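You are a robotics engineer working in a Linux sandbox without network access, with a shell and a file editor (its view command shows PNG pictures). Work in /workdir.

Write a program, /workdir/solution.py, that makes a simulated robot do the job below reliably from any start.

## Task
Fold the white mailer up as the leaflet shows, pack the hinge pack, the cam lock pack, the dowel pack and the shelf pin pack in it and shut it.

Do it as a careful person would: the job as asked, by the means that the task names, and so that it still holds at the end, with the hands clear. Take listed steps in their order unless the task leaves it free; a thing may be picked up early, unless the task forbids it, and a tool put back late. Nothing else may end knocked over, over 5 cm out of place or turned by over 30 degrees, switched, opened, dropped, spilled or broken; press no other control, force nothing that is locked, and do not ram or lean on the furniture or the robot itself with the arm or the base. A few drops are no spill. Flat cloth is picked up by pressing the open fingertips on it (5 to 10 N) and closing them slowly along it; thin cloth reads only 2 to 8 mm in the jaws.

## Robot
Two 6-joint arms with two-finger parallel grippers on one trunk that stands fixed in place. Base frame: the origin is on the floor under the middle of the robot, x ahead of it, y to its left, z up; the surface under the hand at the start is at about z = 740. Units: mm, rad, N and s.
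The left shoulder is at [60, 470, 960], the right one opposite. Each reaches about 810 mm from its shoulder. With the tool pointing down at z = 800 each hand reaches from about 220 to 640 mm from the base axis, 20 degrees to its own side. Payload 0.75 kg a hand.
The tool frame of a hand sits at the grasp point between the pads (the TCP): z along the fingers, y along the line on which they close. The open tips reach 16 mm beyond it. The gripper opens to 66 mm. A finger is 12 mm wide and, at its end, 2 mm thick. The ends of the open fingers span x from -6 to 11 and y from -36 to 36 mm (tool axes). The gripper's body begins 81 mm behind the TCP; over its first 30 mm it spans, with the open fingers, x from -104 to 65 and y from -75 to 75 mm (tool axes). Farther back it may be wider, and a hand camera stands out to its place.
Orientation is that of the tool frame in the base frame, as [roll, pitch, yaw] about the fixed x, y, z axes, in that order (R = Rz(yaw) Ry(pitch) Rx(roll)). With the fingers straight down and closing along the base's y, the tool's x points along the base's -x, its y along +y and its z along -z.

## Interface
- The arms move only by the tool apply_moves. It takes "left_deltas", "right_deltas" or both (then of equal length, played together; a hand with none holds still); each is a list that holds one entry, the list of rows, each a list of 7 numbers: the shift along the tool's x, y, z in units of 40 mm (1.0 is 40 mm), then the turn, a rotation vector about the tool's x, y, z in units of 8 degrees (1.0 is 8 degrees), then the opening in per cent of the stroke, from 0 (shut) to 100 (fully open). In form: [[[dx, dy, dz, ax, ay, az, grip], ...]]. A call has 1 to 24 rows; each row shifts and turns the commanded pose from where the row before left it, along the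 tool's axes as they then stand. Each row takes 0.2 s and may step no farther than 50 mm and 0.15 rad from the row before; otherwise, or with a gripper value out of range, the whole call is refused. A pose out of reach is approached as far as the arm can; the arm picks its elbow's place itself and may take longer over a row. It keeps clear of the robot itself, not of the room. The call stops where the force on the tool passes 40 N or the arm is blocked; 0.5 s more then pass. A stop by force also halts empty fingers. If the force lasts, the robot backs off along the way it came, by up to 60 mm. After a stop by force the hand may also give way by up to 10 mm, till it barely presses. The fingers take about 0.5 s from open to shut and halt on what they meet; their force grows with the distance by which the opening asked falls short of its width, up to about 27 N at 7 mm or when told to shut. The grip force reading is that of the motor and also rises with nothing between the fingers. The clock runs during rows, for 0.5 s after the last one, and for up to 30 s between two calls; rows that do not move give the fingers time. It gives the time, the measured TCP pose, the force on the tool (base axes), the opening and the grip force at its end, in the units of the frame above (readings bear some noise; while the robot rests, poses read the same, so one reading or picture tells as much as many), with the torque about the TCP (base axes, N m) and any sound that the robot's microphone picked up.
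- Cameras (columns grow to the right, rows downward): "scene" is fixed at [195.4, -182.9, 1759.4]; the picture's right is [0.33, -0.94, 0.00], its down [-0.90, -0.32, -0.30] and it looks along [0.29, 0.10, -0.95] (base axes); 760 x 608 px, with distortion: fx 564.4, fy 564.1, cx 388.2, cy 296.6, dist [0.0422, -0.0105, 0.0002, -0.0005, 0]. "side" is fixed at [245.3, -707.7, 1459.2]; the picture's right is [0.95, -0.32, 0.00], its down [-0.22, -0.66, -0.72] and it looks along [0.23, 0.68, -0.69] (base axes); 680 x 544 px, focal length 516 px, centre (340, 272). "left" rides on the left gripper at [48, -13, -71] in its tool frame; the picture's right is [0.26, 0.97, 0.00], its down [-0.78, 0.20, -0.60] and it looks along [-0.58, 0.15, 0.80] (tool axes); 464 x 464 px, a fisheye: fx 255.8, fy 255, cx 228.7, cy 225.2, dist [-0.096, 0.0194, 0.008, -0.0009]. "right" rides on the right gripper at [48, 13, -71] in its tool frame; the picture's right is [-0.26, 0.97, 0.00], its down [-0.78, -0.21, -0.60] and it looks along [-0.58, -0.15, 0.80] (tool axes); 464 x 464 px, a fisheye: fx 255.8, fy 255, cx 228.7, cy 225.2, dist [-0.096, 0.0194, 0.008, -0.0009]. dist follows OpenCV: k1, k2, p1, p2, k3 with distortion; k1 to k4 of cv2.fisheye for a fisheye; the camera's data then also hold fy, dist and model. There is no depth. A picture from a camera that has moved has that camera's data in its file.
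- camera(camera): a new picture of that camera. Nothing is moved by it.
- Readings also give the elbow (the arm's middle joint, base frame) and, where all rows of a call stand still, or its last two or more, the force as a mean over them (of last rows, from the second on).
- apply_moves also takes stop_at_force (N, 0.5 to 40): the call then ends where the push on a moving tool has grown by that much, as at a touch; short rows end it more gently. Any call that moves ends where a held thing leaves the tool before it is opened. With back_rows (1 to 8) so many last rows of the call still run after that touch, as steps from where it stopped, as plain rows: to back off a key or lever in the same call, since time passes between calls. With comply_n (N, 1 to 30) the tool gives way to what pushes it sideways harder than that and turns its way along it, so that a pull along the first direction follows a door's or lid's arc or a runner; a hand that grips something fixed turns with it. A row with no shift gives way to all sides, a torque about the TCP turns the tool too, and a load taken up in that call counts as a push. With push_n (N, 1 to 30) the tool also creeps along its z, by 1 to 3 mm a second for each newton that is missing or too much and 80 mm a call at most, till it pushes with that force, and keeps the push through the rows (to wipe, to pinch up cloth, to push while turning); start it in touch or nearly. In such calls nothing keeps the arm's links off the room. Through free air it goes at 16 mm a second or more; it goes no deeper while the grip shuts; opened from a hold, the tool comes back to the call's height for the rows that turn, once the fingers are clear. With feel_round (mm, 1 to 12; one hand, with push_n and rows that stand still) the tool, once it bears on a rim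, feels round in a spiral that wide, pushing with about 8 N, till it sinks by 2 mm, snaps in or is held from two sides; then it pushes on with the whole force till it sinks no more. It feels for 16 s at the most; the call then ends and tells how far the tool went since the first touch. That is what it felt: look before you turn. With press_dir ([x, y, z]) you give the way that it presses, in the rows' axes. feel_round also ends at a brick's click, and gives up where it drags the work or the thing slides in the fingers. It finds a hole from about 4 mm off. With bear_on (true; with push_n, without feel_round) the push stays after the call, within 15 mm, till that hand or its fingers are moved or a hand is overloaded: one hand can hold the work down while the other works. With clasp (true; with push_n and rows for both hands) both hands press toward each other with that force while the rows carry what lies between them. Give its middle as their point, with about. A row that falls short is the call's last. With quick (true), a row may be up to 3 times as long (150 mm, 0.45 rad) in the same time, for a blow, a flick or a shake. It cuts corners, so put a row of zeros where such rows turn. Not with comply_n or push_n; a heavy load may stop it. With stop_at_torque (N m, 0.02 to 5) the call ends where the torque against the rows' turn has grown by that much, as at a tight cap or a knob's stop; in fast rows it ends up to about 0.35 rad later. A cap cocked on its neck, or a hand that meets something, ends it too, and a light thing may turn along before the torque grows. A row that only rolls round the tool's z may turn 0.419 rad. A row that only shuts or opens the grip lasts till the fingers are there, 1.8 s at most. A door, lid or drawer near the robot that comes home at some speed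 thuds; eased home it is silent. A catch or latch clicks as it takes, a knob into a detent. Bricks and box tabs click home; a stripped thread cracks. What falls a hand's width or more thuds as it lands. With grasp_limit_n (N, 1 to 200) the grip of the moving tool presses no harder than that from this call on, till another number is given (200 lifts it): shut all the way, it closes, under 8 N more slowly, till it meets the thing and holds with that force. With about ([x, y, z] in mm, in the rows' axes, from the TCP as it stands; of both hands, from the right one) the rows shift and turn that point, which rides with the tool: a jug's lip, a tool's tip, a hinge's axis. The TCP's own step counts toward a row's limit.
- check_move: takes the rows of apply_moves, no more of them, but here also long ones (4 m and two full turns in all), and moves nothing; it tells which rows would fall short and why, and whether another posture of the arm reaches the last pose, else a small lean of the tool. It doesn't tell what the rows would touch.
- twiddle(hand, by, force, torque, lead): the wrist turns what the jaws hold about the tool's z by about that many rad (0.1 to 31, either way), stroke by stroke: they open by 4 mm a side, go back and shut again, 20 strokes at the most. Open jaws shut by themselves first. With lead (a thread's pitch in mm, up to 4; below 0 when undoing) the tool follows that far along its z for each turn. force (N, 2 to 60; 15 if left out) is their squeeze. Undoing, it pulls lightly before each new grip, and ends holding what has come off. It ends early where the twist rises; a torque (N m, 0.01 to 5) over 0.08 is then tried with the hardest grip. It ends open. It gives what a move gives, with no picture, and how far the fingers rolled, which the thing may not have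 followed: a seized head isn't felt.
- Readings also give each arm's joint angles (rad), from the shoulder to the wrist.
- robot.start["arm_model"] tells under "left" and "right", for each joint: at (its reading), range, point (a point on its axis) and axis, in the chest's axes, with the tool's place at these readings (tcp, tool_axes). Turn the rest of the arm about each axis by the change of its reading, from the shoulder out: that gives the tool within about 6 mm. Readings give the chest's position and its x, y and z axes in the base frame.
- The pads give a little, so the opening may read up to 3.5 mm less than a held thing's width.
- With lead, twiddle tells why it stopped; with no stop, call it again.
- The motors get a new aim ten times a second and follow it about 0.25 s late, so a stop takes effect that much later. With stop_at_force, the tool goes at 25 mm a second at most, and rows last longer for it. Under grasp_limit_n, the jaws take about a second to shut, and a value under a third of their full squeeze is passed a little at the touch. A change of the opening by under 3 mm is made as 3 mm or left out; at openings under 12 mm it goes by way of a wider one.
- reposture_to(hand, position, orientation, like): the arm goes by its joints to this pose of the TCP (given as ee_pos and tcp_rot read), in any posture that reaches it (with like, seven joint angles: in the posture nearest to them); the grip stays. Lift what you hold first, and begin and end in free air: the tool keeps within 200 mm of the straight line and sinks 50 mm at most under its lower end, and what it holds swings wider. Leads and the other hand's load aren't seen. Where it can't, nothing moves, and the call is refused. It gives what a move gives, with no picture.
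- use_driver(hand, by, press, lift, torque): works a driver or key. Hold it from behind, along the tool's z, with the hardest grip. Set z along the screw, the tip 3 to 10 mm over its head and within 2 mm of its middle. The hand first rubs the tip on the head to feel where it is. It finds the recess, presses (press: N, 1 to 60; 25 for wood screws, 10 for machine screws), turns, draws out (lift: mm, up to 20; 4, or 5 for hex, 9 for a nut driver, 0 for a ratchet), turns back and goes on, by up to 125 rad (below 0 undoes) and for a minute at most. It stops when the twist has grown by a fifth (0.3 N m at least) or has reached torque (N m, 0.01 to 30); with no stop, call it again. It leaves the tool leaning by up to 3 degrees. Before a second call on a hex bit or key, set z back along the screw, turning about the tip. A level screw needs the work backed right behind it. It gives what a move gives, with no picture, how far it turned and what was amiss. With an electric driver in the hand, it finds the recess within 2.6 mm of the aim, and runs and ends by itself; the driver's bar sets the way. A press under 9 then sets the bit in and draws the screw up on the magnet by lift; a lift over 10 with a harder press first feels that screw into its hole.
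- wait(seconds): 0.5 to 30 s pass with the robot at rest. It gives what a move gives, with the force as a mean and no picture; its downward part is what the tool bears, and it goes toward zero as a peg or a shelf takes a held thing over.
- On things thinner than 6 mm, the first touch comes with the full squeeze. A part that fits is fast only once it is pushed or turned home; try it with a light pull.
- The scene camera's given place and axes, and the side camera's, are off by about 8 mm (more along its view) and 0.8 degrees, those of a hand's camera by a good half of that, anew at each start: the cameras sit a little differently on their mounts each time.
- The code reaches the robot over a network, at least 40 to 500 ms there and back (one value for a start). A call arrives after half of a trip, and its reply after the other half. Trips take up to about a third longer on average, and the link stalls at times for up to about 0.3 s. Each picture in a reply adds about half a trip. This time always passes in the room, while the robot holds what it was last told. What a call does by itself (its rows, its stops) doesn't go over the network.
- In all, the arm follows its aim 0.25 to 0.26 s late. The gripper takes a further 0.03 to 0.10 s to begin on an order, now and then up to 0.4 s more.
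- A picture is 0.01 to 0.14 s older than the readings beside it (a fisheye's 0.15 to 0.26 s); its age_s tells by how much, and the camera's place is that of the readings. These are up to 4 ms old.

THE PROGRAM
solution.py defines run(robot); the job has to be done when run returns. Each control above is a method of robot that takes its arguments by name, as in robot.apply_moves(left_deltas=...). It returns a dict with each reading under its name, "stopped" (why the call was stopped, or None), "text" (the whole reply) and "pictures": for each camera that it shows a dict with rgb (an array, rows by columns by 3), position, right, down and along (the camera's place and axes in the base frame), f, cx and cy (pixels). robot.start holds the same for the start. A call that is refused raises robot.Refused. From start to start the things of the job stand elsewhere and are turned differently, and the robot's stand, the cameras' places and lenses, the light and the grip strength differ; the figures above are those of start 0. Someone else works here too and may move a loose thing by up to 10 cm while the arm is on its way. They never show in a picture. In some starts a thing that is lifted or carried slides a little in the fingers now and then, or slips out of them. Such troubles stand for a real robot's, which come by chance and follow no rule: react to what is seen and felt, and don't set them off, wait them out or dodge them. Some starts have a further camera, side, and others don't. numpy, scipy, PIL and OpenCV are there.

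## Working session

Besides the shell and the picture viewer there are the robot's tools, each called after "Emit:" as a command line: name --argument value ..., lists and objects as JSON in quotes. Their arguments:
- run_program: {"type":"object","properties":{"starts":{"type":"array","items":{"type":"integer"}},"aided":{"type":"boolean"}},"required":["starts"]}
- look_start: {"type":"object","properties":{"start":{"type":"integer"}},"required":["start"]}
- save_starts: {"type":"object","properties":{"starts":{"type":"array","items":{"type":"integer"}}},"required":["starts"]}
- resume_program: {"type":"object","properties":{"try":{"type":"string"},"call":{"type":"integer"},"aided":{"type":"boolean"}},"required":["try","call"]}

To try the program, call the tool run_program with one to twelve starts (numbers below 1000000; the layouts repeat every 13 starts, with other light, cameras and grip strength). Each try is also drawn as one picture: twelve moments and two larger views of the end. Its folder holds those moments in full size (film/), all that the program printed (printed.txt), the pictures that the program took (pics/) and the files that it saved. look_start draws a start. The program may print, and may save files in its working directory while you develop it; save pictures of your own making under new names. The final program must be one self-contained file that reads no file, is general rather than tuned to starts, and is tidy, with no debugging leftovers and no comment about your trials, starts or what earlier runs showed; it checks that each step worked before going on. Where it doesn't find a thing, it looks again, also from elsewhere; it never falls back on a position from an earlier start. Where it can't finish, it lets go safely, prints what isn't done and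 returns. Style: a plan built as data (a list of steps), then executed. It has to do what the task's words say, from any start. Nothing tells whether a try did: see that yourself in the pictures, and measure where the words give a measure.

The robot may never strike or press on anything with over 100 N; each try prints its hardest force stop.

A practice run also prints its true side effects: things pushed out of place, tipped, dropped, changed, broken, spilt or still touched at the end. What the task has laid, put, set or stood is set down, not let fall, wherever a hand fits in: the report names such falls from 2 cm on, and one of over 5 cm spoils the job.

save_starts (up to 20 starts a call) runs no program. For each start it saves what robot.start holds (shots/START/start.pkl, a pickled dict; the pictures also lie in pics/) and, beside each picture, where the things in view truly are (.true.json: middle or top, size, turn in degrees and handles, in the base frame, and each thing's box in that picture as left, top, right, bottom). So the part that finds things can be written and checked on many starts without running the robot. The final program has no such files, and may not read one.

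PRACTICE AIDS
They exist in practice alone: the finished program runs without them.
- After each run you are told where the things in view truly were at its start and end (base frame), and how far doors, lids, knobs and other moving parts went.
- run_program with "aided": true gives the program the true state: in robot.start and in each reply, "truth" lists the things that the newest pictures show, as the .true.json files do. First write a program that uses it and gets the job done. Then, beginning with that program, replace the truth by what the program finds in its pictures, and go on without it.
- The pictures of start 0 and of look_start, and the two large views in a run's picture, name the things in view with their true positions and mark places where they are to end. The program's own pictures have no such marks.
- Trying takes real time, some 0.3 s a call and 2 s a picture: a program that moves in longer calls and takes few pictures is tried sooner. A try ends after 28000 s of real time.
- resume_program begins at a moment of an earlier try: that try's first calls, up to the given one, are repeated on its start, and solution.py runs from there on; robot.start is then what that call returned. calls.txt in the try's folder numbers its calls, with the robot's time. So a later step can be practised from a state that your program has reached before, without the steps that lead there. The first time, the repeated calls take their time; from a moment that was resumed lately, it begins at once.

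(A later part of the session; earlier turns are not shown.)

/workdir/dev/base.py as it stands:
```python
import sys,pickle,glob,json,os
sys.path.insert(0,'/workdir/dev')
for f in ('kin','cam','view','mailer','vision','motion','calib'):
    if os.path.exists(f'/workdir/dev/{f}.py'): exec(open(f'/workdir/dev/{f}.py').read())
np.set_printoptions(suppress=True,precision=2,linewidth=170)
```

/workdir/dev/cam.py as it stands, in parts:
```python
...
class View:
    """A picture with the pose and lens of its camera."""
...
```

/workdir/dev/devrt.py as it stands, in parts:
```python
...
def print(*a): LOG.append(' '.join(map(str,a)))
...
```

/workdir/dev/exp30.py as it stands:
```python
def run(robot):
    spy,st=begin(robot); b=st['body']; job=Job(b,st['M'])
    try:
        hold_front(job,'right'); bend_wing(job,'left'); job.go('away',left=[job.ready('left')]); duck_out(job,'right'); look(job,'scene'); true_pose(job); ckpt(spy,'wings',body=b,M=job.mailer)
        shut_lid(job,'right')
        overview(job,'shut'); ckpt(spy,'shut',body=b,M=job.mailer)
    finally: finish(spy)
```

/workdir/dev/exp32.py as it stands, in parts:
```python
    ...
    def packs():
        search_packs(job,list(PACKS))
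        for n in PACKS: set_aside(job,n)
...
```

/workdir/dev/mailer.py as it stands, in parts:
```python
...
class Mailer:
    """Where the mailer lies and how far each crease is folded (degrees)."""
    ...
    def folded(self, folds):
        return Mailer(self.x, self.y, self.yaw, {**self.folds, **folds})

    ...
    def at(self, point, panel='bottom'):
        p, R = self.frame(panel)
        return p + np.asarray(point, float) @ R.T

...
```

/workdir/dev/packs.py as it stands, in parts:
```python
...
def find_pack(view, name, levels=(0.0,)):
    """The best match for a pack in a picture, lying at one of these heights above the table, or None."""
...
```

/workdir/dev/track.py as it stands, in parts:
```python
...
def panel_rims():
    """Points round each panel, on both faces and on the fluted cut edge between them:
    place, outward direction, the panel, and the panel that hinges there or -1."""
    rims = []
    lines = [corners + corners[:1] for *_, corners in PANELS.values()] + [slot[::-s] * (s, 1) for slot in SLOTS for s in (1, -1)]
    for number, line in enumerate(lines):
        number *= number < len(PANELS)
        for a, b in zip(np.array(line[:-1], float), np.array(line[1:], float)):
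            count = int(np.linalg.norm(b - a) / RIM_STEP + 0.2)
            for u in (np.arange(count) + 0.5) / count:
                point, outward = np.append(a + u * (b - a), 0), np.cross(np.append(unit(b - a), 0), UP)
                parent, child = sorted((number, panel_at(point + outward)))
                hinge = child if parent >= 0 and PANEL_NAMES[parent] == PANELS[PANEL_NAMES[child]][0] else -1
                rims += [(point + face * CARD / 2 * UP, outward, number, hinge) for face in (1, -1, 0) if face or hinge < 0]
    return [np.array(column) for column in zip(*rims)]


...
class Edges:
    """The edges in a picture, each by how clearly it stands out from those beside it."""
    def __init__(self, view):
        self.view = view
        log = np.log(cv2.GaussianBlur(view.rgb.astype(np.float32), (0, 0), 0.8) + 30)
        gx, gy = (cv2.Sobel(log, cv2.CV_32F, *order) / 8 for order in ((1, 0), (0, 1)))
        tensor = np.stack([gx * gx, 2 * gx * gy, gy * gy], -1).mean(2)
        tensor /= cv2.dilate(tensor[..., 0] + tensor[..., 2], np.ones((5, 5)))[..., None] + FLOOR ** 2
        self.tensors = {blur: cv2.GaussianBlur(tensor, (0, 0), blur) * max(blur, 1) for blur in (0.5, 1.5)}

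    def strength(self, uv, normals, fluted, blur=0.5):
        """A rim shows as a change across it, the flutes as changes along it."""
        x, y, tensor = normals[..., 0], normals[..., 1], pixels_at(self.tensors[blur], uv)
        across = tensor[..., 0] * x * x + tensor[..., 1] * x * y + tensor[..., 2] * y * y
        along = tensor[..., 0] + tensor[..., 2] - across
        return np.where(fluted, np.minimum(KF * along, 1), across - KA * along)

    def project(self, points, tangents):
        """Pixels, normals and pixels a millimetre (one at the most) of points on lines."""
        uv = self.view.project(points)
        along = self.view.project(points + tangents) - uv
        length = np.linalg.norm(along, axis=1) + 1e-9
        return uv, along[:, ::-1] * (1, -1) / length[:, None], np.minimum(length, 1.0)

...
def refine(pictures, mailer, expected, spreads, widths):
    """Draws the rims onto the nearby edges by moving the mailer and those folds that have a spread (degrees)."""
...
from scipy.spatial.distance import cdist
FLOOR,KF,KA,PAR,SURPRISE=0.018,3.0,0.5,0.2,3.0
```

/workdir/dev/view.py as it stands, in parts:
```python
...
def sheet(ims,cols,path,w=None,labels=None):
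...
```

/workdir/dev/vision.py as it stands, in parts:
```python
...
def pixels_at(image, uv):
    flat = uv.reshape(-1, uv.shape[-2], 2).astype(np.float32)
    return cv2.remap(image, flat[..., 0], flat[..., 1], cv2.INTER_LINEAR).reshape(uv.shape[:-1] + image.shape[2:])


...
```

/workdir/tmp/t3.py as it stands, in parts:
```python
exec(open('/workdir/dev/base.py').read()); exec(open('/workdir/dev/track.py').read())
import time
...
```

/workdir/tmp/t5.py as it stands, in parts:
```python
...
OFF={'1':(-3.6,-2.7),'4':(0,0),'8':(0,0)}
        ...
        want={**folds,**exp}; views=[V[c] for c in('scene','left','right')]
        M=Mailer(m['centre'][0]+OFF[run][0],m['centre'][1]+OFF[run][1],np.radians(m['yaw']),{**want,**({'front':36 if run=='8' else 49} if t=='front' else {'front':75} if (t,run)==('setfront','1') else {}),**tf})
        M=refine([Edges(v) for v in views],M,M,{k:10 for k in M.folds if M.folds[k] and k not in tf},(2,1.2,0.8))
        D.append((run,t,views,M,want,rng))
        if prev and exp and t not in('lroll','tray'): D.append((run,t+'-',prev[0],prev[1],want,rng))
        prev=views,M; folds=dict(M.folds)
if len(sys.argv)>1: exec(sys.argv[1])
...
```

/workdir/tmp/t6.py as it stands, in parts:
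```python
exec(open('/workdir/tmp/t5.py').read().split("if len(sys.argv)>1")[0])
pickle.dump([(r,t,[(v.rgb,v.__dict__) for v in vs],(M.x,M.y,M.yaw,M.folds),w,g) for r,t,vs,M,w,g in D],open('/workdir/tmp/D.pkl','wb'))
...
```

View /workdir/tmp/s.png

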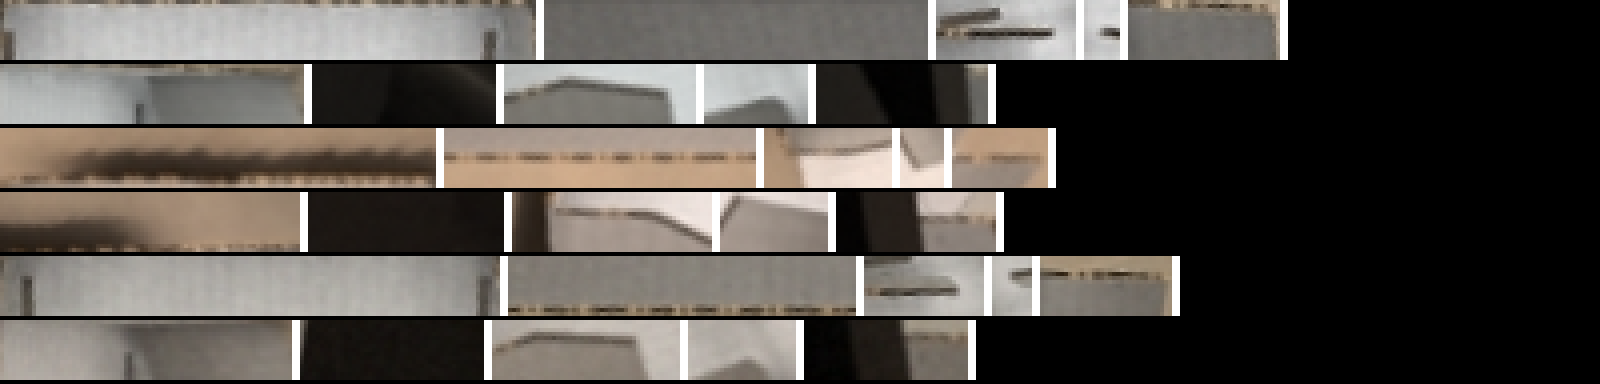

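```bash
cd /workdir/dev; cat > ../tmp/t7.py <<'E'
import pickle,numpy as np
for r,t,vs,M,w,g in pickle.load(open('/workdir/tmp/D.pkl','rb')):
    if t[-1]!='-' and r in '81': print(r,t,np.round(M[:2],1),' '.join('%s=%.0f'%(''.join(x[0] for x in k.split()) if ' ' in k else k,f) for k,f in M[3].items() if f))
E
python3 ../tmp/t7.py | head -28
```

```text
8 slid [343.6  10.2] lt=0 rbe=0 rt=0
8 front [347.3   7.8] front=36 lfe=19 lt=0 rfe=1 rbe=1 ro=0 rt=0 ri=0
8 setfront [345.9   7.9] front=84 lfe=-21 lt=0 rfe=-6 rbe=1 rt=0 ri=0
8 back [347.3  12.6] front=85 back=82 lid=10 lfe=-21 lbe=-1 lo=0 lt=-1 li=1 rfe=-6 rbe=-1 rt=0 ri=0 rw=1
8 sq [372.2   3. ] front=85 back=77 lid=15 lfe=-21 lbe=-1 lo=0 lt=-1 li=1 rfe=-6 rbe=-0 ro=0 rt=0 ri=0 rw=1
8 lears [372.9   2.3] front=88 back=73 lid=18 lfe=81 lbe=80 lo=0 lt=-1 li=0 rfe=-6 rbe=0 ro=0 rt=0 ri=0 rw=1
8 ears [372.8   2.8] front=89 back=74 lid=18 lfe=81 lbe=80 lo=0 lt=-1 li=0 rfe=82 rbe=78 ro=0 rt=0 ri=0 rw=1
8 lroll [372.7  -1.4] front=88 back=88 lid=8 lfe=90 lbe=90 lo=90 lt=90 li=89 rfe=81 rbe=77 ro=0 rt=0 ri=0 rw=1
8 tray [375.5   1.9] front=90 back=89 lid=7 flap=0 lfe=89 lbe=90 lo=90 lt=90 li=90 rfe=90 rbe=90 ro=90 rt=91 ri=88 rw=1
8 p1 [375.7   2.3] front=90 back=90 lid=7 flap=0 lfe=90 lbe=89 lo=90 lt=90 li=90 rfe=90 rbe=90 ro=90 rt=91 ri=88 rw=1
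8 p2 [375.8   3.6] front=90 back=90 lid=7 flap=0 lfe=90 lbe=90 lo=90 lt=90 li=90 rfe=90 rbe=89 ro=90 rt=91 ri=88 rw=1
8 p3 [375.7   3.5] front=90 back=90 lid=7 flap=0 lfe=89 lbe=90 lo=90 lt=90 li=90 rfe=90 rbe=90 ro=90 rt=91 ri=88 rw=1
8 p4 [375.7   3.4] front=90 back=90 lid=7 flap=0 lfe=89 lbe=90 lo=90 lt=90 li=90 rfe=91 rbe=90 ro=90 rt=91 ri=88 rw=1
8 lwing [368.3   3. ] front=97 back=88 lid=4 flap=0 lfe=89 lbe=89 lo=90 lt=90 li=90 lw=96 rfe=91 rbe=89 ro=90 rt=91 ri=88 rw=1
8 wings [377.2   4.1] front=102 back=90 lid=3 flap=50 lfe=90 lbe=89 lo=90 lt=90 li=90 lw=96 rfe=91 rbe=89 ro=90 rt=91 ri=89 rw=95
8 tuck [377.2   3.4] front=89 back=91 lid=84 flap=95 lfe=90 lbe=89 lo=90 lt=90 li=90 lw=96 rfe=91 rbe=89 ro=90 rt=91 ri=89 rw=95
8 shut [377.4   3.3] front=89 back=91 lid=91 flap=89 lfe=90 lbe=89 lo=90 lt=90 li=90 lw=96 rfe=91 rbe=89 ro=90 rt=91 ri=89 rw=95
1 slid [3.423e+02 2.000e-01] lt=0 rbe=0 rt=0
1 front [343.   -4.6] front=49 lfe=18 lbe=0 lt=1 rfe=1 rbe=1 ro=0 rt=0 ri=0
1 setfront [343.4  -5.3] front=75 lfe=-14 lbe=0 lt=1 rfe=-6 rbe=1 rt=0 ri=0
1 back [346.1  -0.8] front=76 back=82 lid=10 lfe=-14 lbe=-1 lt=-1 li=1 lw=0 rfe=-6 rbe=-1 rt=0 ri=0 rw=1
1 sq [369.5  -2.5] front=75 back=78 lid=8 lfe=-14 lbe=-2 lt=-1 li=1 lw=0 rfe=-6 rbe=-1 ro=0 rt=0 ri=0 rw=1
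1 lears [370.2  -1.5] front=70 back=75 lid=7 lfe=78 lbe=77 lt=-1 li=1 lw=0 rfe=-6 rbe=-1 ro=0 rt=0 ri=0 rw=1
1 ears [371.  -2.] front=71 back=75 lid=7 lfe=78 lbe=77 lt=-1 li=1 lw=0 rfe=80 rbe=83 ro=0 rt=0 ri=0 rw=1
1 lroll [373.6  -0.4] front=87 back=88 lid=8 lfe=90 lbe=90 lo=90 lt=89 li=88 lw=0 rfe=80 rbe=82 rt=0 ri=0 rw=1
1 tray [377.7   2.8] front=90 back=88 lid=15 flap=1 lfe=90 lbe=90 lo=90 lt=89 li=90 lw=0 rfe=90 rbe=90 ro=90 rt=90 ri=89 rw=1
1 p1 [377.5   2.8] front=90 back=85 lid=20 flap=1 lfe=90 lbe=90 lo=90 lt=89 li=90 lw=0 rfe=90 rbe=90 ro=90 rt=90 ri=89 rw=1
1 p2 [377.7   2.8] front=91 back=84 lid=23 flap=1 lfe=90 lbe=90 lo=90 lt=89 li=90 lw=0 rfe=90 rbe=90 ro=90 rt=90 ri=89 rw=1
```

```bash
cd /workdir/dev; cat > ../tmp/t8.py <<'E'
exec(open('/workdir/dev/base.py').read())
D=pickle.load(open('/workdir/tmp/D.pkl','rb')); ims=[]
def flutes(rgb):
    log=np.log(cv2.GaussianBlur(rgb.astype(np.float32),(0,0),0.6)[...,:2].mean(2)+30)
    c=np.sqrt(np.maximum(cv2.cornerMinEigenVal(log,3,ksize=3),0)); 
    c=np.minimum(c/0.022,1.2)
    return cv2.GaussianBlur(c,(0,0),0.7)-cv2.GaussianBlur(c,(0,0),4)*0.9
for r,t,vs,M,w,g in D:
    if (r,t) in (('8','ears'),('1','p4'),('4','wings')):
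        for rgb,d in vs[:2]:
            v=View.__new__(View); v.__dict__.update(d); c=tuple(map(float,v.project(np.array([380,0,790.]))))
            ims+=[cv2.getRectSubPix(x,(200,200),c) for x in (rgb,np.dstack([np.clip(flutes(rgb)*400,0,255).astype(np.uint8)]*3))]
sheet(ims,4,'/workdir/tmp/s.png',360)
E
python3 ../tmp/t8.py
```

```text
(no output)
```

View /workdir/tmp/s.png

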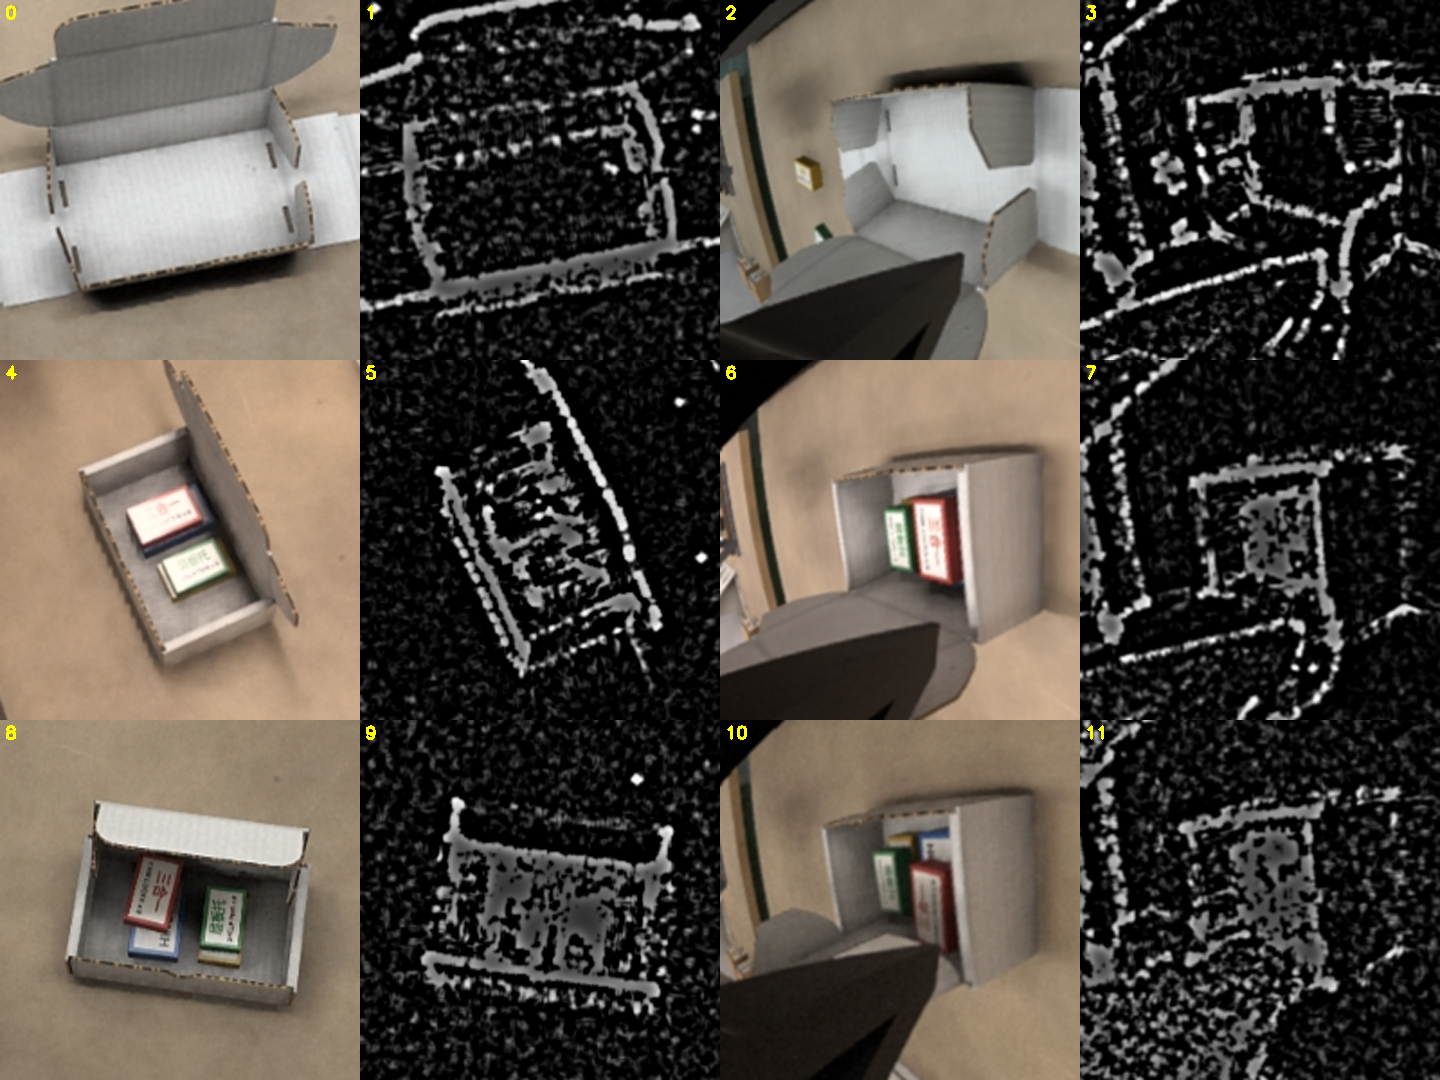

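```bash
cd /workdir/dev; python3 - <<'E'
s=open('track.py').read()
s=s.replace("for face in (1, -1, 0) if face or hinge < 0]","for face in (1, -1, 0)\n                         if face or hinge < 0 and abs(outward[1]) > 0.6]")
s=s.replace('''        self.tensors = {blur: cv2.GaussianBlur(tensor, (0, 0), blur) * max(blur, 1) for blur in (0.5, 1.5)}
''','''        grain = cv2.cornerMinEigenVal(np.log(cv2.GaussianBlur(view.rgb[..., 0].astype(np.float32), (0, 0), 0.6) + 30), 3)
        flutes = np.clip(np.sqrt(np.abs(grain)) / C0 - 0.25, 0, 1)
        images = np.dstack([tensor, KF * (flutes - cv2.GaussianBlur(flutes, (0, 0), 4))])
        self.images = {blur: cv2.GaussianBlur(images, (0, 0), blur) * max(blur, 1) for blur in (0.5, 1.5)}
''')
s=s.replace('''        x, y, tensor = normals[..., 0], normals[..., 1], pixels_at(self.tensors[blur], uv)
        across = tensor[..., 0] * x * x + tensor[..., 1] * x * y + tensor[..., 2] * y * y
        along = tensor[..., 0] + tensor[..., 2] - across
        return np.where(fluted, np.minimum(KF * along, 1), across - KA * along)''','''        x, y, (xx, xy, yy, flutes) = normals[..., 0], normals[..., 1], np.moveaxis(pixels_at(self.images[blur], uv), -1, 0)
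        across = xx * x * x + xy * x * y + yy * y * y
        return np.where(fluted, flutes, across - KA * (xx + yy - across))''')
s=s.replace("FLOOR,KF,KA,PAR,SURPRISE=0.018,3.0,0.5,0.2,3.0","FLOOR,KF,KA,PAR,SURPRISE,C0=0.018,3.0,0.5,0.2,3.0,0.06")
open('track.py','w').write(s)
E
cat > ../tmp/t9.py <<'E'
exec(open('/workdir/tmp/t3.py').read().split("if __name__")[0])
D=pickle.load(open('/workdir/tmp/D.pkl','rb'))
# flute response across the front top edge and flap top edge, per view (scale-free)
for r,t,vs,M,w,g in D:
    if t in('p2','tray'):
        R=Mailer(*M).folded({'lid':7,'back':90,'front':89.5})
        for rgb,d in vs[:2]:
            v=View.__new__(View); v.__dict__.update(d); grain=np.sqrt(np.abs(cv2.cornerMinEigenVal(np.log(cv2.GaussianBlur(rgb[...,0].astype(np.float32),(0,0),0.6)+30),3)))
            for panel,a,b in (('front',(-85,-115),(85,-115)),('flap',(-60,277),(60,277)))[:2-v.fisheye]:
                P=R.at((*a,0),panel)+np.linspace(0,1,100)[:,None]*(R.at((*b,0),panel)-R.at((*a,0),panel))
                uv=v.project(P); tt=np.gradient(uv,axis=0); n=tt[:,::-1]*(1,-1)/np.linalg.norm(tt,axis=1,keepdims=True)
                if t=='tray': print(r,t,'hand' if v.fisheye else 'scene',panel,(1000*pixels_at(grain,uv[None]+np.arange(-8,9)[:,None,None]*n[None]).mean(1)).round().astype(int))
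E
python3 ../tmp/t9.py
```

```text
8 tray scene front [ 18  16  14  14  15  22  46  84 106  95  64  35  17  11   9   9   9]
8 tray scene flap [ 10   9   9   9  10  14  24  58 104 117 100  60  23   9   6   5   5]
8 tray hand front [18 19 17 15 20 38 57 73 74 59 37 20 14 12 12 11  8]
1 tray scene front [28 33 29 23 17 18 32 48 57 53 37 23 14 10 10  9  8]
1 tray scene flap [10  7  7  6  6  6  7  7 11 28 49 61 60 38 16  7  4]
1 tray hand front [ 7  9 13 17 18 16 19 35 58 74 70 53 32 17 14 12 12]
4 tray scene front [20 18 15 14 14 18 33 64 85 83 62 36 19 12 10  9  9]
4 tray scene flap [ 12  11  11  13  10  11  15  31  66  93 101  75  35  11   6   5   5]
4 tray hand front [13 16 18 18 17 17 25 40 54 55 45 31 21 16 14 13 12]
```

```bash
cd /workdir/dev; sed -i 's|/ C0 - 0.25, 0, 1)|/ C0 - 0.25, 0, 1.3)|; s|=0.018,3.0,0.5,0.2,3.0,0.06|=0.018,3.0,0.5,0.2,3.0,0.07|' track.py
python3 - <<'E'
s=open('/workdir/tmp/t5.py').read()
a=s.index("        M=Mailer(m['centre']"); b=s.index("        D.append((run,t,views")
s=s[:a]+"""        M=Mailer(m['centre'][0]+OFF[run][0],m['centre'][1]+OFF[run][1],np.radians(m['yaw']),{**want,**({'front':49} if t=='front' else {}),**tf})
        M=refine([Edges(v) for v in views],M,M,{k:4 for k in M.folds if M.folds[k] and k not in tf},(2.5,2,1.2,0.8))
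        if os.environ.get('V'): print(run,t,'%.1f %.1f'%(M.x-m['centre'][0]-OFF[run][0],M.y-m['centre'][1]-OFF[run][1]),' '.join('%s=%.0f'%(k,M.folds[k]) for k in('front','back','lid','flap')),end=' | ')
"""+s[b:]
s=s.replace("folds=dict(M.folds)","folds={**want,**{k:M.folds[k] for k in rng}}")
open('/workdir/tmp/t5.py','w').write(s)
E
export OMP_NUM_THREADS=1 OPENBLAS_NUM_THREADS=1; V=1 python3 ../tmp/t5.py > ../tmp/a.txt & python3 ../tmp/t5.py "FLOOR=0.025;KF=4;PAR=0.25" > ../tmp/b.txt; wait; cat ../tmp/a.txt ../tmp/b.txt | sed 's/front=/f/g; s/back=/b/g; s/ flap=0//g;s/ lid=0//g'
```

```text
8 slid -0.4 0.2 f0 b0 | 8 front 0.4 0.8 f47 b0 | 8 setfront -0.0 -0.0 f84 b0 | 8 back 0.4 0.6 f84 b82 lid=9 | 8 sq 0.3 1.1 f85 b79 lid=9 | 8 lears -0.1 0.1 f78 b76 lid=8 | 8 ears -0.2 0.9 f78 b78 lid=7 | 8 lroll -0.6 0.9 f88 b88 lid=7 | 8 tray 0.2 0.0 f90 b89 lid=7 | 8 p1 0.3 0.4 f90 b90 lid=7 | 8 p2 0.4 0.6 f90 b90 lid=7 | 8 p3 0.4 0.7 f90 b90 lid=7 | 8 p4 0.4 0.6 f90 b90 lid=7 | 8 lwing -0.0 -0.1 f92 b89 lid=4 | 8 wings -0.4 0.1 f91 b90 lid=3 flap=50 | 8 tuck 0.6 0.4 f89 b91 lid=84 flap=95 | 8 shut -0.0 0.4 f89 b91 lid=91 flap=89 | 1 slid -0.1 -0.0 f0 b0 | 1 front -0.1 0.1 f48 b0 | 1 setfront -0.0 0.5 f84 b0 | 1 back -0.2 -0.1 f85 b82 lid=9 | 1 sq -0.7 -0.3 f85 b79 lid=8 | 1 lears -0.0 -0.2 f79 b75 lid=7 | 1 ears -0.3 -0.6 f80 b76 lid=6 | 1 lroll -0.1 -0.3 f88 b88 lid=8 | 1 tray 0.2 -0.4 f90 b90 lid=6 flap=1 | 1 p1 -0.0 -0.4 f90 b89 lid=6 flap=1 | 1 p2 0.1 -0.5 f90 b90 lid=6 flap=1 | 1 p3 0.2 -0.4 f90 b90 lid=5 flap=1 | 1 p4 0.3 -0.5 f90 b90 lid=5 flap=1 | 1 lwing 0.3 0.0 f91 b91 lid=5 | 1 wings -0.3 -0.0 f91 b90 lid=4 flap=54 | 1 tuck 0.0 0.2 f91 b91 lid=43 flap=67 | 1 shut -1.1 -0.7 f91 b91 lid=54 flap=53 | 4 slid -0.6 0.9 f0 b0 | 4 front -0.9 0.8 f48 b0 | 4 setfront -1.0 0.1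 f85 b0 | 4 back -1.2 0.5 f85 b83 lid=9 | 4 sq -0.7 0.8 f85 b80 lid=9 | 4 lears -1.4 0.0 f79 b76 lid=7 | 4 ears -1.2 0.1 f80 b78 lid=6 | 4 lroll -1.4 0.5 f88 b88 lid=7 | 4 tray -1.0 0.6 f90 b90 lid=7 flap=1 | 4 p1 -1.0 0.5 f90 b90 lid=7 flap=1 | 4 p2 -1.0 0.4 f90 b90 lid=7 flap=1 | 4 p3 -0.8 0.4 f90 b91 lid=5 flap=1 | 4 p4 -0.7 0.4 f90 b90 lid=6 flap=1 | 4 lwing -0.6 0.5 f91 b89 lid=5 flap=1 | 4 wings -0.3 0.3 f91 b90 lid=4 flap=52 | 4 wings- q0.51 [ 0.2 -0.5  0.1] lid=-2/5 flap=16/1 right wing=85/1
[] bad 1 of 74 q [0.47 0.51 0.58] rms [0.27 0.28 0.05] 1.2 s each
1 wings q0.49 [ 0.3 -0.  -0.2] lid=1/4 right wing=108/99
4 wings- q0.57 [ 0.3 -0.6  0.1] lid=-2/5 flap=15/1 right wing=94/1
['FLOOR=0.025;KF=4;PAR=0.25'] bad 2 of 74 q [0.46 0.55 0.63] rms [0.27 0.29 0.05] 1.2 s each
```

```bash
cd /workdir; mkdir -p old && cp -r dev old/dev_v1 && cd dev && rm -f exp[0-9].py exp[12][0-9].py exp30.py fit0.py mot0.py; cat ../tmp/l0.py; ls ../runs/064_start8; grep -il "someone\|slip" ../runs/*/*.txt | head; grep -h "hover\| over |" ../runs/064_start*/log.txt | head -0; for r in 1 4 8; do grep -c " tilt " ../runs/064_start$r/log.txt; grep " shut \| squeeze " ../runs/064_start$r/log.txt | cut -c1-110; done; python3 - <<'E'
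import json,glob
for s in range(13):
    T={}
    for f in glob.glob(f'/workdir/shots/{s}/**/*.true.json',recursive=True):
        J=json.load(open(f)); J=J if isinstance(J,list) else J.get('things',J)
        for t in J:
            if 'pack' in t['name']: T[t['name']]=t
    print(s,[(k[:5],v['centre'][:2]) for k,v in sorted(T.items())])
E
```

```text
exec(open('/workdir/dev/dry.py').read())
TRAY={'front':90,'back':89,'lid':7,**{h+k:90 for h in HANDS for k in (' outer',' top',' inner',' front ear',' back ear')}}
M=Mailer(372,0,np.radians(-90),TRAY); b=DryBody(); side=Side(M,'right'); arm=b.arms['right']; ls=Side(M,'left'); larm=b.arms['left']
def head(d): return rz(np.radians(d))@OUT
def pts(w): 
    p=w.p-w.R@TIP; return p+np.vstack([dense(w.grip,1,0)[::5],dense(w.grip,-1,0)[::5],B2[::2]])@w.R.T
def hh(a,b): return np.linalg.norm(pts(a)[:,None]-pts(b)[None],axis=2).min()
def show(label,arm,w,M,skip=12,other=None,without=()):
    d,s=clear(arm,w,M,[n for n in PANELS if n not in without and n!='bottom'],skip=skip); print(label,{k:round(v) for k,v in d.items()},s,'' if other is None else 'hands %.0f'%hh(w,other))
calls.txt
ck_aside.pkl
ck_back.pkl
ck_cal.pkl
ck_ears.pkl
ck_front.pkl
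ck_lears.pkl
ck_lroll.pkl
ck_lwing.pkl
ck_p1.pkl
ck_p2.pkl
ck_p3.pkl
ck_p4.pkl
ck_setfront.pkl
ck_shut.pkl
ck_slid.pkl
ck_sq.pkl
ck_tray.pkl
ck_tuck.pkl
ck_wings.pkl
film
film.png
log.txt
pics
pics.pkl
printed.txt
solution.py
1
71 shut | l [-114.9  -79.1    1.1] e[-0.4 -0.1 -0.8] F[-3.1 -1.1 17.7] o58  M[346.0, 3.0, 742.0] -106.0 t0 
209 squeeze | l [-91.1  -9.2  16.6] e[ 4.4 -1.2  3.6] F[5.1 2.  0.3] o8  M[377.0, 0.0, 742.0] -89.0 t0 bw=86 f
239 squeeze | r [89.8 -6.5 17.5] e[-5.7  1.5  4.5] F[-3.6  1.4 -0.4] o8  M[378.0, 10.0, 742.0] -88.0 t0 bw=88 
@ shut M[378.0, -6.0, 741.0] -81.0 t0 bw=91 fw=91 liw=85 llw=-3 low=90 lwt=94 lid=54 rfe=90 riw=90 rlw=99 row=
CKPT shut 401
1
76 shut | l [-116.3  -78.2    0.8] e[-1.9  0.8 -1. ] F[-4.  -1.9 17.5] o62  M[339.0, 6.0, 742.0] -97.0 t0 
212 squeeze | l [-90.6  -7.2  14.5] e[4.9 0.8 1.5] F[ 5.2  2.5 -0.4] o8  M[371.0, -4.0, 742.0] -91.0 t1 bw=85 
242 squeeze | r [92.2 -7.7 15.8] e[-3.3  0.3  2.8] F[-4.5  2.6  0.7] o8  M[374.0, -1.0, 742.0] -89.0 t0 bw=88 
@ shut M[294.0, 395.0, 783.0] -89.0 t22 bw=91 fw=90 lfe=90 liw=92 llw=95 low=90 lwt=87 lid=82 riw=90 rlw=89 ro
CKPT shut 407
1
64 shut | l [-116.6  -78.2    0.9] e[-2.1  0.8 -0.9] F[-2.7 -0.4 17.4] o61  M[344.0, 10.0, 742.0] -107.0 t0 
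202 squeeze | l [-90.5  -7.   18.2] e[5.  1.  5.2] F[ 2.9  0.9 -0.8] o8  M[370.0, -4.0, 742.0] -90.0 t0 bw=86 
232 squeeze | r [92.  -6.2 15.4] e[-3.5  1.8  2.4] F[-4.4  3.4 -2.1] o8  M[374.0, 1.0, 742.0] -87.0 t1 bw=88 f
@ shut M[377.0, 3.0, 741.0] -87.0 t0 bw=91 fw=89 liw=90 llw=96 low=90 lwt=90 lid=91 riw=89 rlw=95 row=90 rwt=9
CKPT shut 394
0 [('cam l', [479.0, 331.0]), ('dowel', [385.0, -405.0]), ('hinge', [683.0, 164.0]), ('shelf', [567.0, -364.0])]
1 [('cam l', [456.0, 302.0]), ('dowel', [433.0, -359.0]), ('hinge', [290.0, 371.0]), ('shelf', [510.0, -232.0])]
2 [('cam l', [542.0, 285.0]), ('dowel', [350.0, -240.0]), ('hinge', [400.0, 411.0]), ('shelf', [462.0, -212.0])]
3 [('cam l', [251.0, 288.0]), ('dowel', [251.0, -309.0]), ('hinge', [509.0, 297.0]), ('shelf', [547.0, -317.0])]
4 [('cam l', [442.0, 282.0]), ('dowel', [369.0, -250.0]), ('hinge', [310.0, 368.0]), ('shelf', [506.0, -282.0])]
5 [('cam l', [416.0, 372.0]), ('dowel', [467.0, -377.0]), ('hinge', [447.0, 282.0]), ('shelf', [529.0, -250.0])]
6 [('cam l', [401.0, 339.0]), ('dowel', [488.0, -304.0]), ('hinge', [526.0, 344.0]), ('shelf', [260.0, -329.0])]
7 [('cam l', [455.0, 289.0]), ('dowel', [312.0, -379.0]), ('hinge', [374.0, 339.0]), ('shelf', [450.0, -321.0])]
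8 [('cam l', [458.0, 341.0]), ('dowel', [369.0, -223.0]), ('hinge', [431.0, 451.0]), ('shelf', [522.0, -258.0])]
9 [('cam l', [477.0, 402.0]), ('dowel', [315.0, -303.0]), ('hinge', [574.0, 369.0]), ('shelf', [462.0, -208.0])]
10 [('cam l', [550.0, 311.0]), ('dowel', [435.0, -266.0]), ('hinge', [669.0, 235.0]), ('shelf', [444.0, -342.0])]
11 [('cam l', [372.0, 356.0]), ('dowel', [240.0, -283.0]), ('hinge', [585.0, 295.0]), ('shelf', [572.0, -230.0])]
12 [('cam l', [534.0, 303.0]), ('dowel', [509.0, -427.0]), ('hinge', [334.0, 317.0]), ('shelf', [469.0, -291.0])]
```

```bash
cd /workdir/dev; grep -h "held\|stopped" ../runs/06[0-4]*/log.txt ../runs/05*/printed.txt 2>/dev/null | cut -c1-220 | sort | uniq -c | sort -rn | head -8; python3 - <<'E'
import pickle
for s in range(13):
    S=pickle.load(open(f'/workdir/shots/{s}/start.pkl','rb')); p=S['pictures']['scene']; print(s,p['position'].round(),round(p['f']),'side' in S['pictures'],end=' | ')
E
cat > ../tmp/t10.py <<'E'
exec(open('/workdir/dev/base.py').read()); exec(open('/workdir/dev/packs.py').read())
for run in '148':
    P=pickle.load(open(f'/workdir/runs/064_start{run}/pics.pkl','rb'))
    for t,n,lv in (('p1','hinge pack',2.8),('p2','dowel pack',2.8),('p3','cam lock pack',24.8),('p4','shelf pin pack',20.8)):
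        k=[i for i,p in enumerate(P) if p['tag']=='@'+t][0]; out=[]
        for p in P[k-1:k+4]:
            if p['cam']=='side': continue
            f=find_pack(View(p['pic'],p['pose']),n,(lv,)); out.append(p['cam'][0]+(' (%.0f %.0f %.0f %.2f)'%(f.x,f.y,np.degrees(f.yaw),f.score) if f else ' -'))
        print(run,t,*out)
E
python3 ../tmp/t10.py
```

```text
      1    [386] ['stopped in row 5 (right hand): the held thing left the tool; the commanded pose is now the measured one']
      1    [372] ['stopped in row 7 (right hand): the held thing left the tool; the commanded pose is now the measured one']
      1    [366] ['stopped in row 6 (right hand): the held thing left the tool; the commanded pose is now the measured one']
0 [ 195. -183. 1759.] 564 True | 1 [ 246. -324. 1721.] 580 True | 2 [ 192.  -75. 1723.] 679 True | 3 [ 217. -145. 1800.] 590 True | 4 [  28.  -51. 2053.] 827 True | 5 [ 247. -109. 1779.] 632 True | 6 [ 200.   31. 1812.] 610 True | 7 [  97.   40. 2109.] 827 True | 8 [  62.  125. 1736.] 680 True | 9 [  65. -219. 2082.] 827 True | 10 [ 226. -124. 1757.] 691 True | 11 [  72. -144. 1714.] 599 True | 12 [ 215.  -74. 1794.] 646 True | 1 p1 l (398 19 -87 0.38) l (384 36 2 0.36) r (384 33 3 0.64) s (385 35 3 0.42)
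1 p2 r (403 -38 -87 0.39) l (390 -23 4 0.45) r (389 -23 2 0.57) s (389 -22 3 0.49)
1 p3 l (367 20 -87 0.38) l (379 34 2 0.64) r (379 31 2 0.82) s (375 34 2 0.36)
1 p4 r (386 -24 2 0.93) l (389 -43 6 0.49) r (386 -26 1 0.82) s (386 -25 2 0.48)
4 p1 l (392 43 -88 0.38) l (379 26 0 0.35) r (377 23 1 0.66) s (380 26 1 0.76)
4 p2 r (391 -47 90 0.41) l (380 -50 3 0.42) r (378 -33 0 0.52) s (379 -33 1 0.70)
4 p3 l (381 24 0 0.88) l (382 24 2 0.39) r (381 22 1 0.55) s (381 24 0 0.66)
4 p4 r (372 -40 7 0.99) l (373 -41 9 0.63) r (373 -43 6 0.75) s (373 -41 7 0.88)
8 p1 l (365 12 -88 0.41) l (381 29 2 0.45) r (382 30 3 0.71) s (380 28 3 0.83)
8 p2 r (360 -11 -85 0.36) l (383 -45 3 0.43) r (381 -24 3 0.52) s (379 -26 3 0.83)
8 p3 l (367 40 91 0.39) l (381 29 0 0.70) r (383 29 1 0.74) s (381 28 1 0.80)
8 p4 r (378 -25 3 0.93) l (380 -26 5 0.58) r (382 -25 2 0.73) s (380 -26 3 0.99)
```

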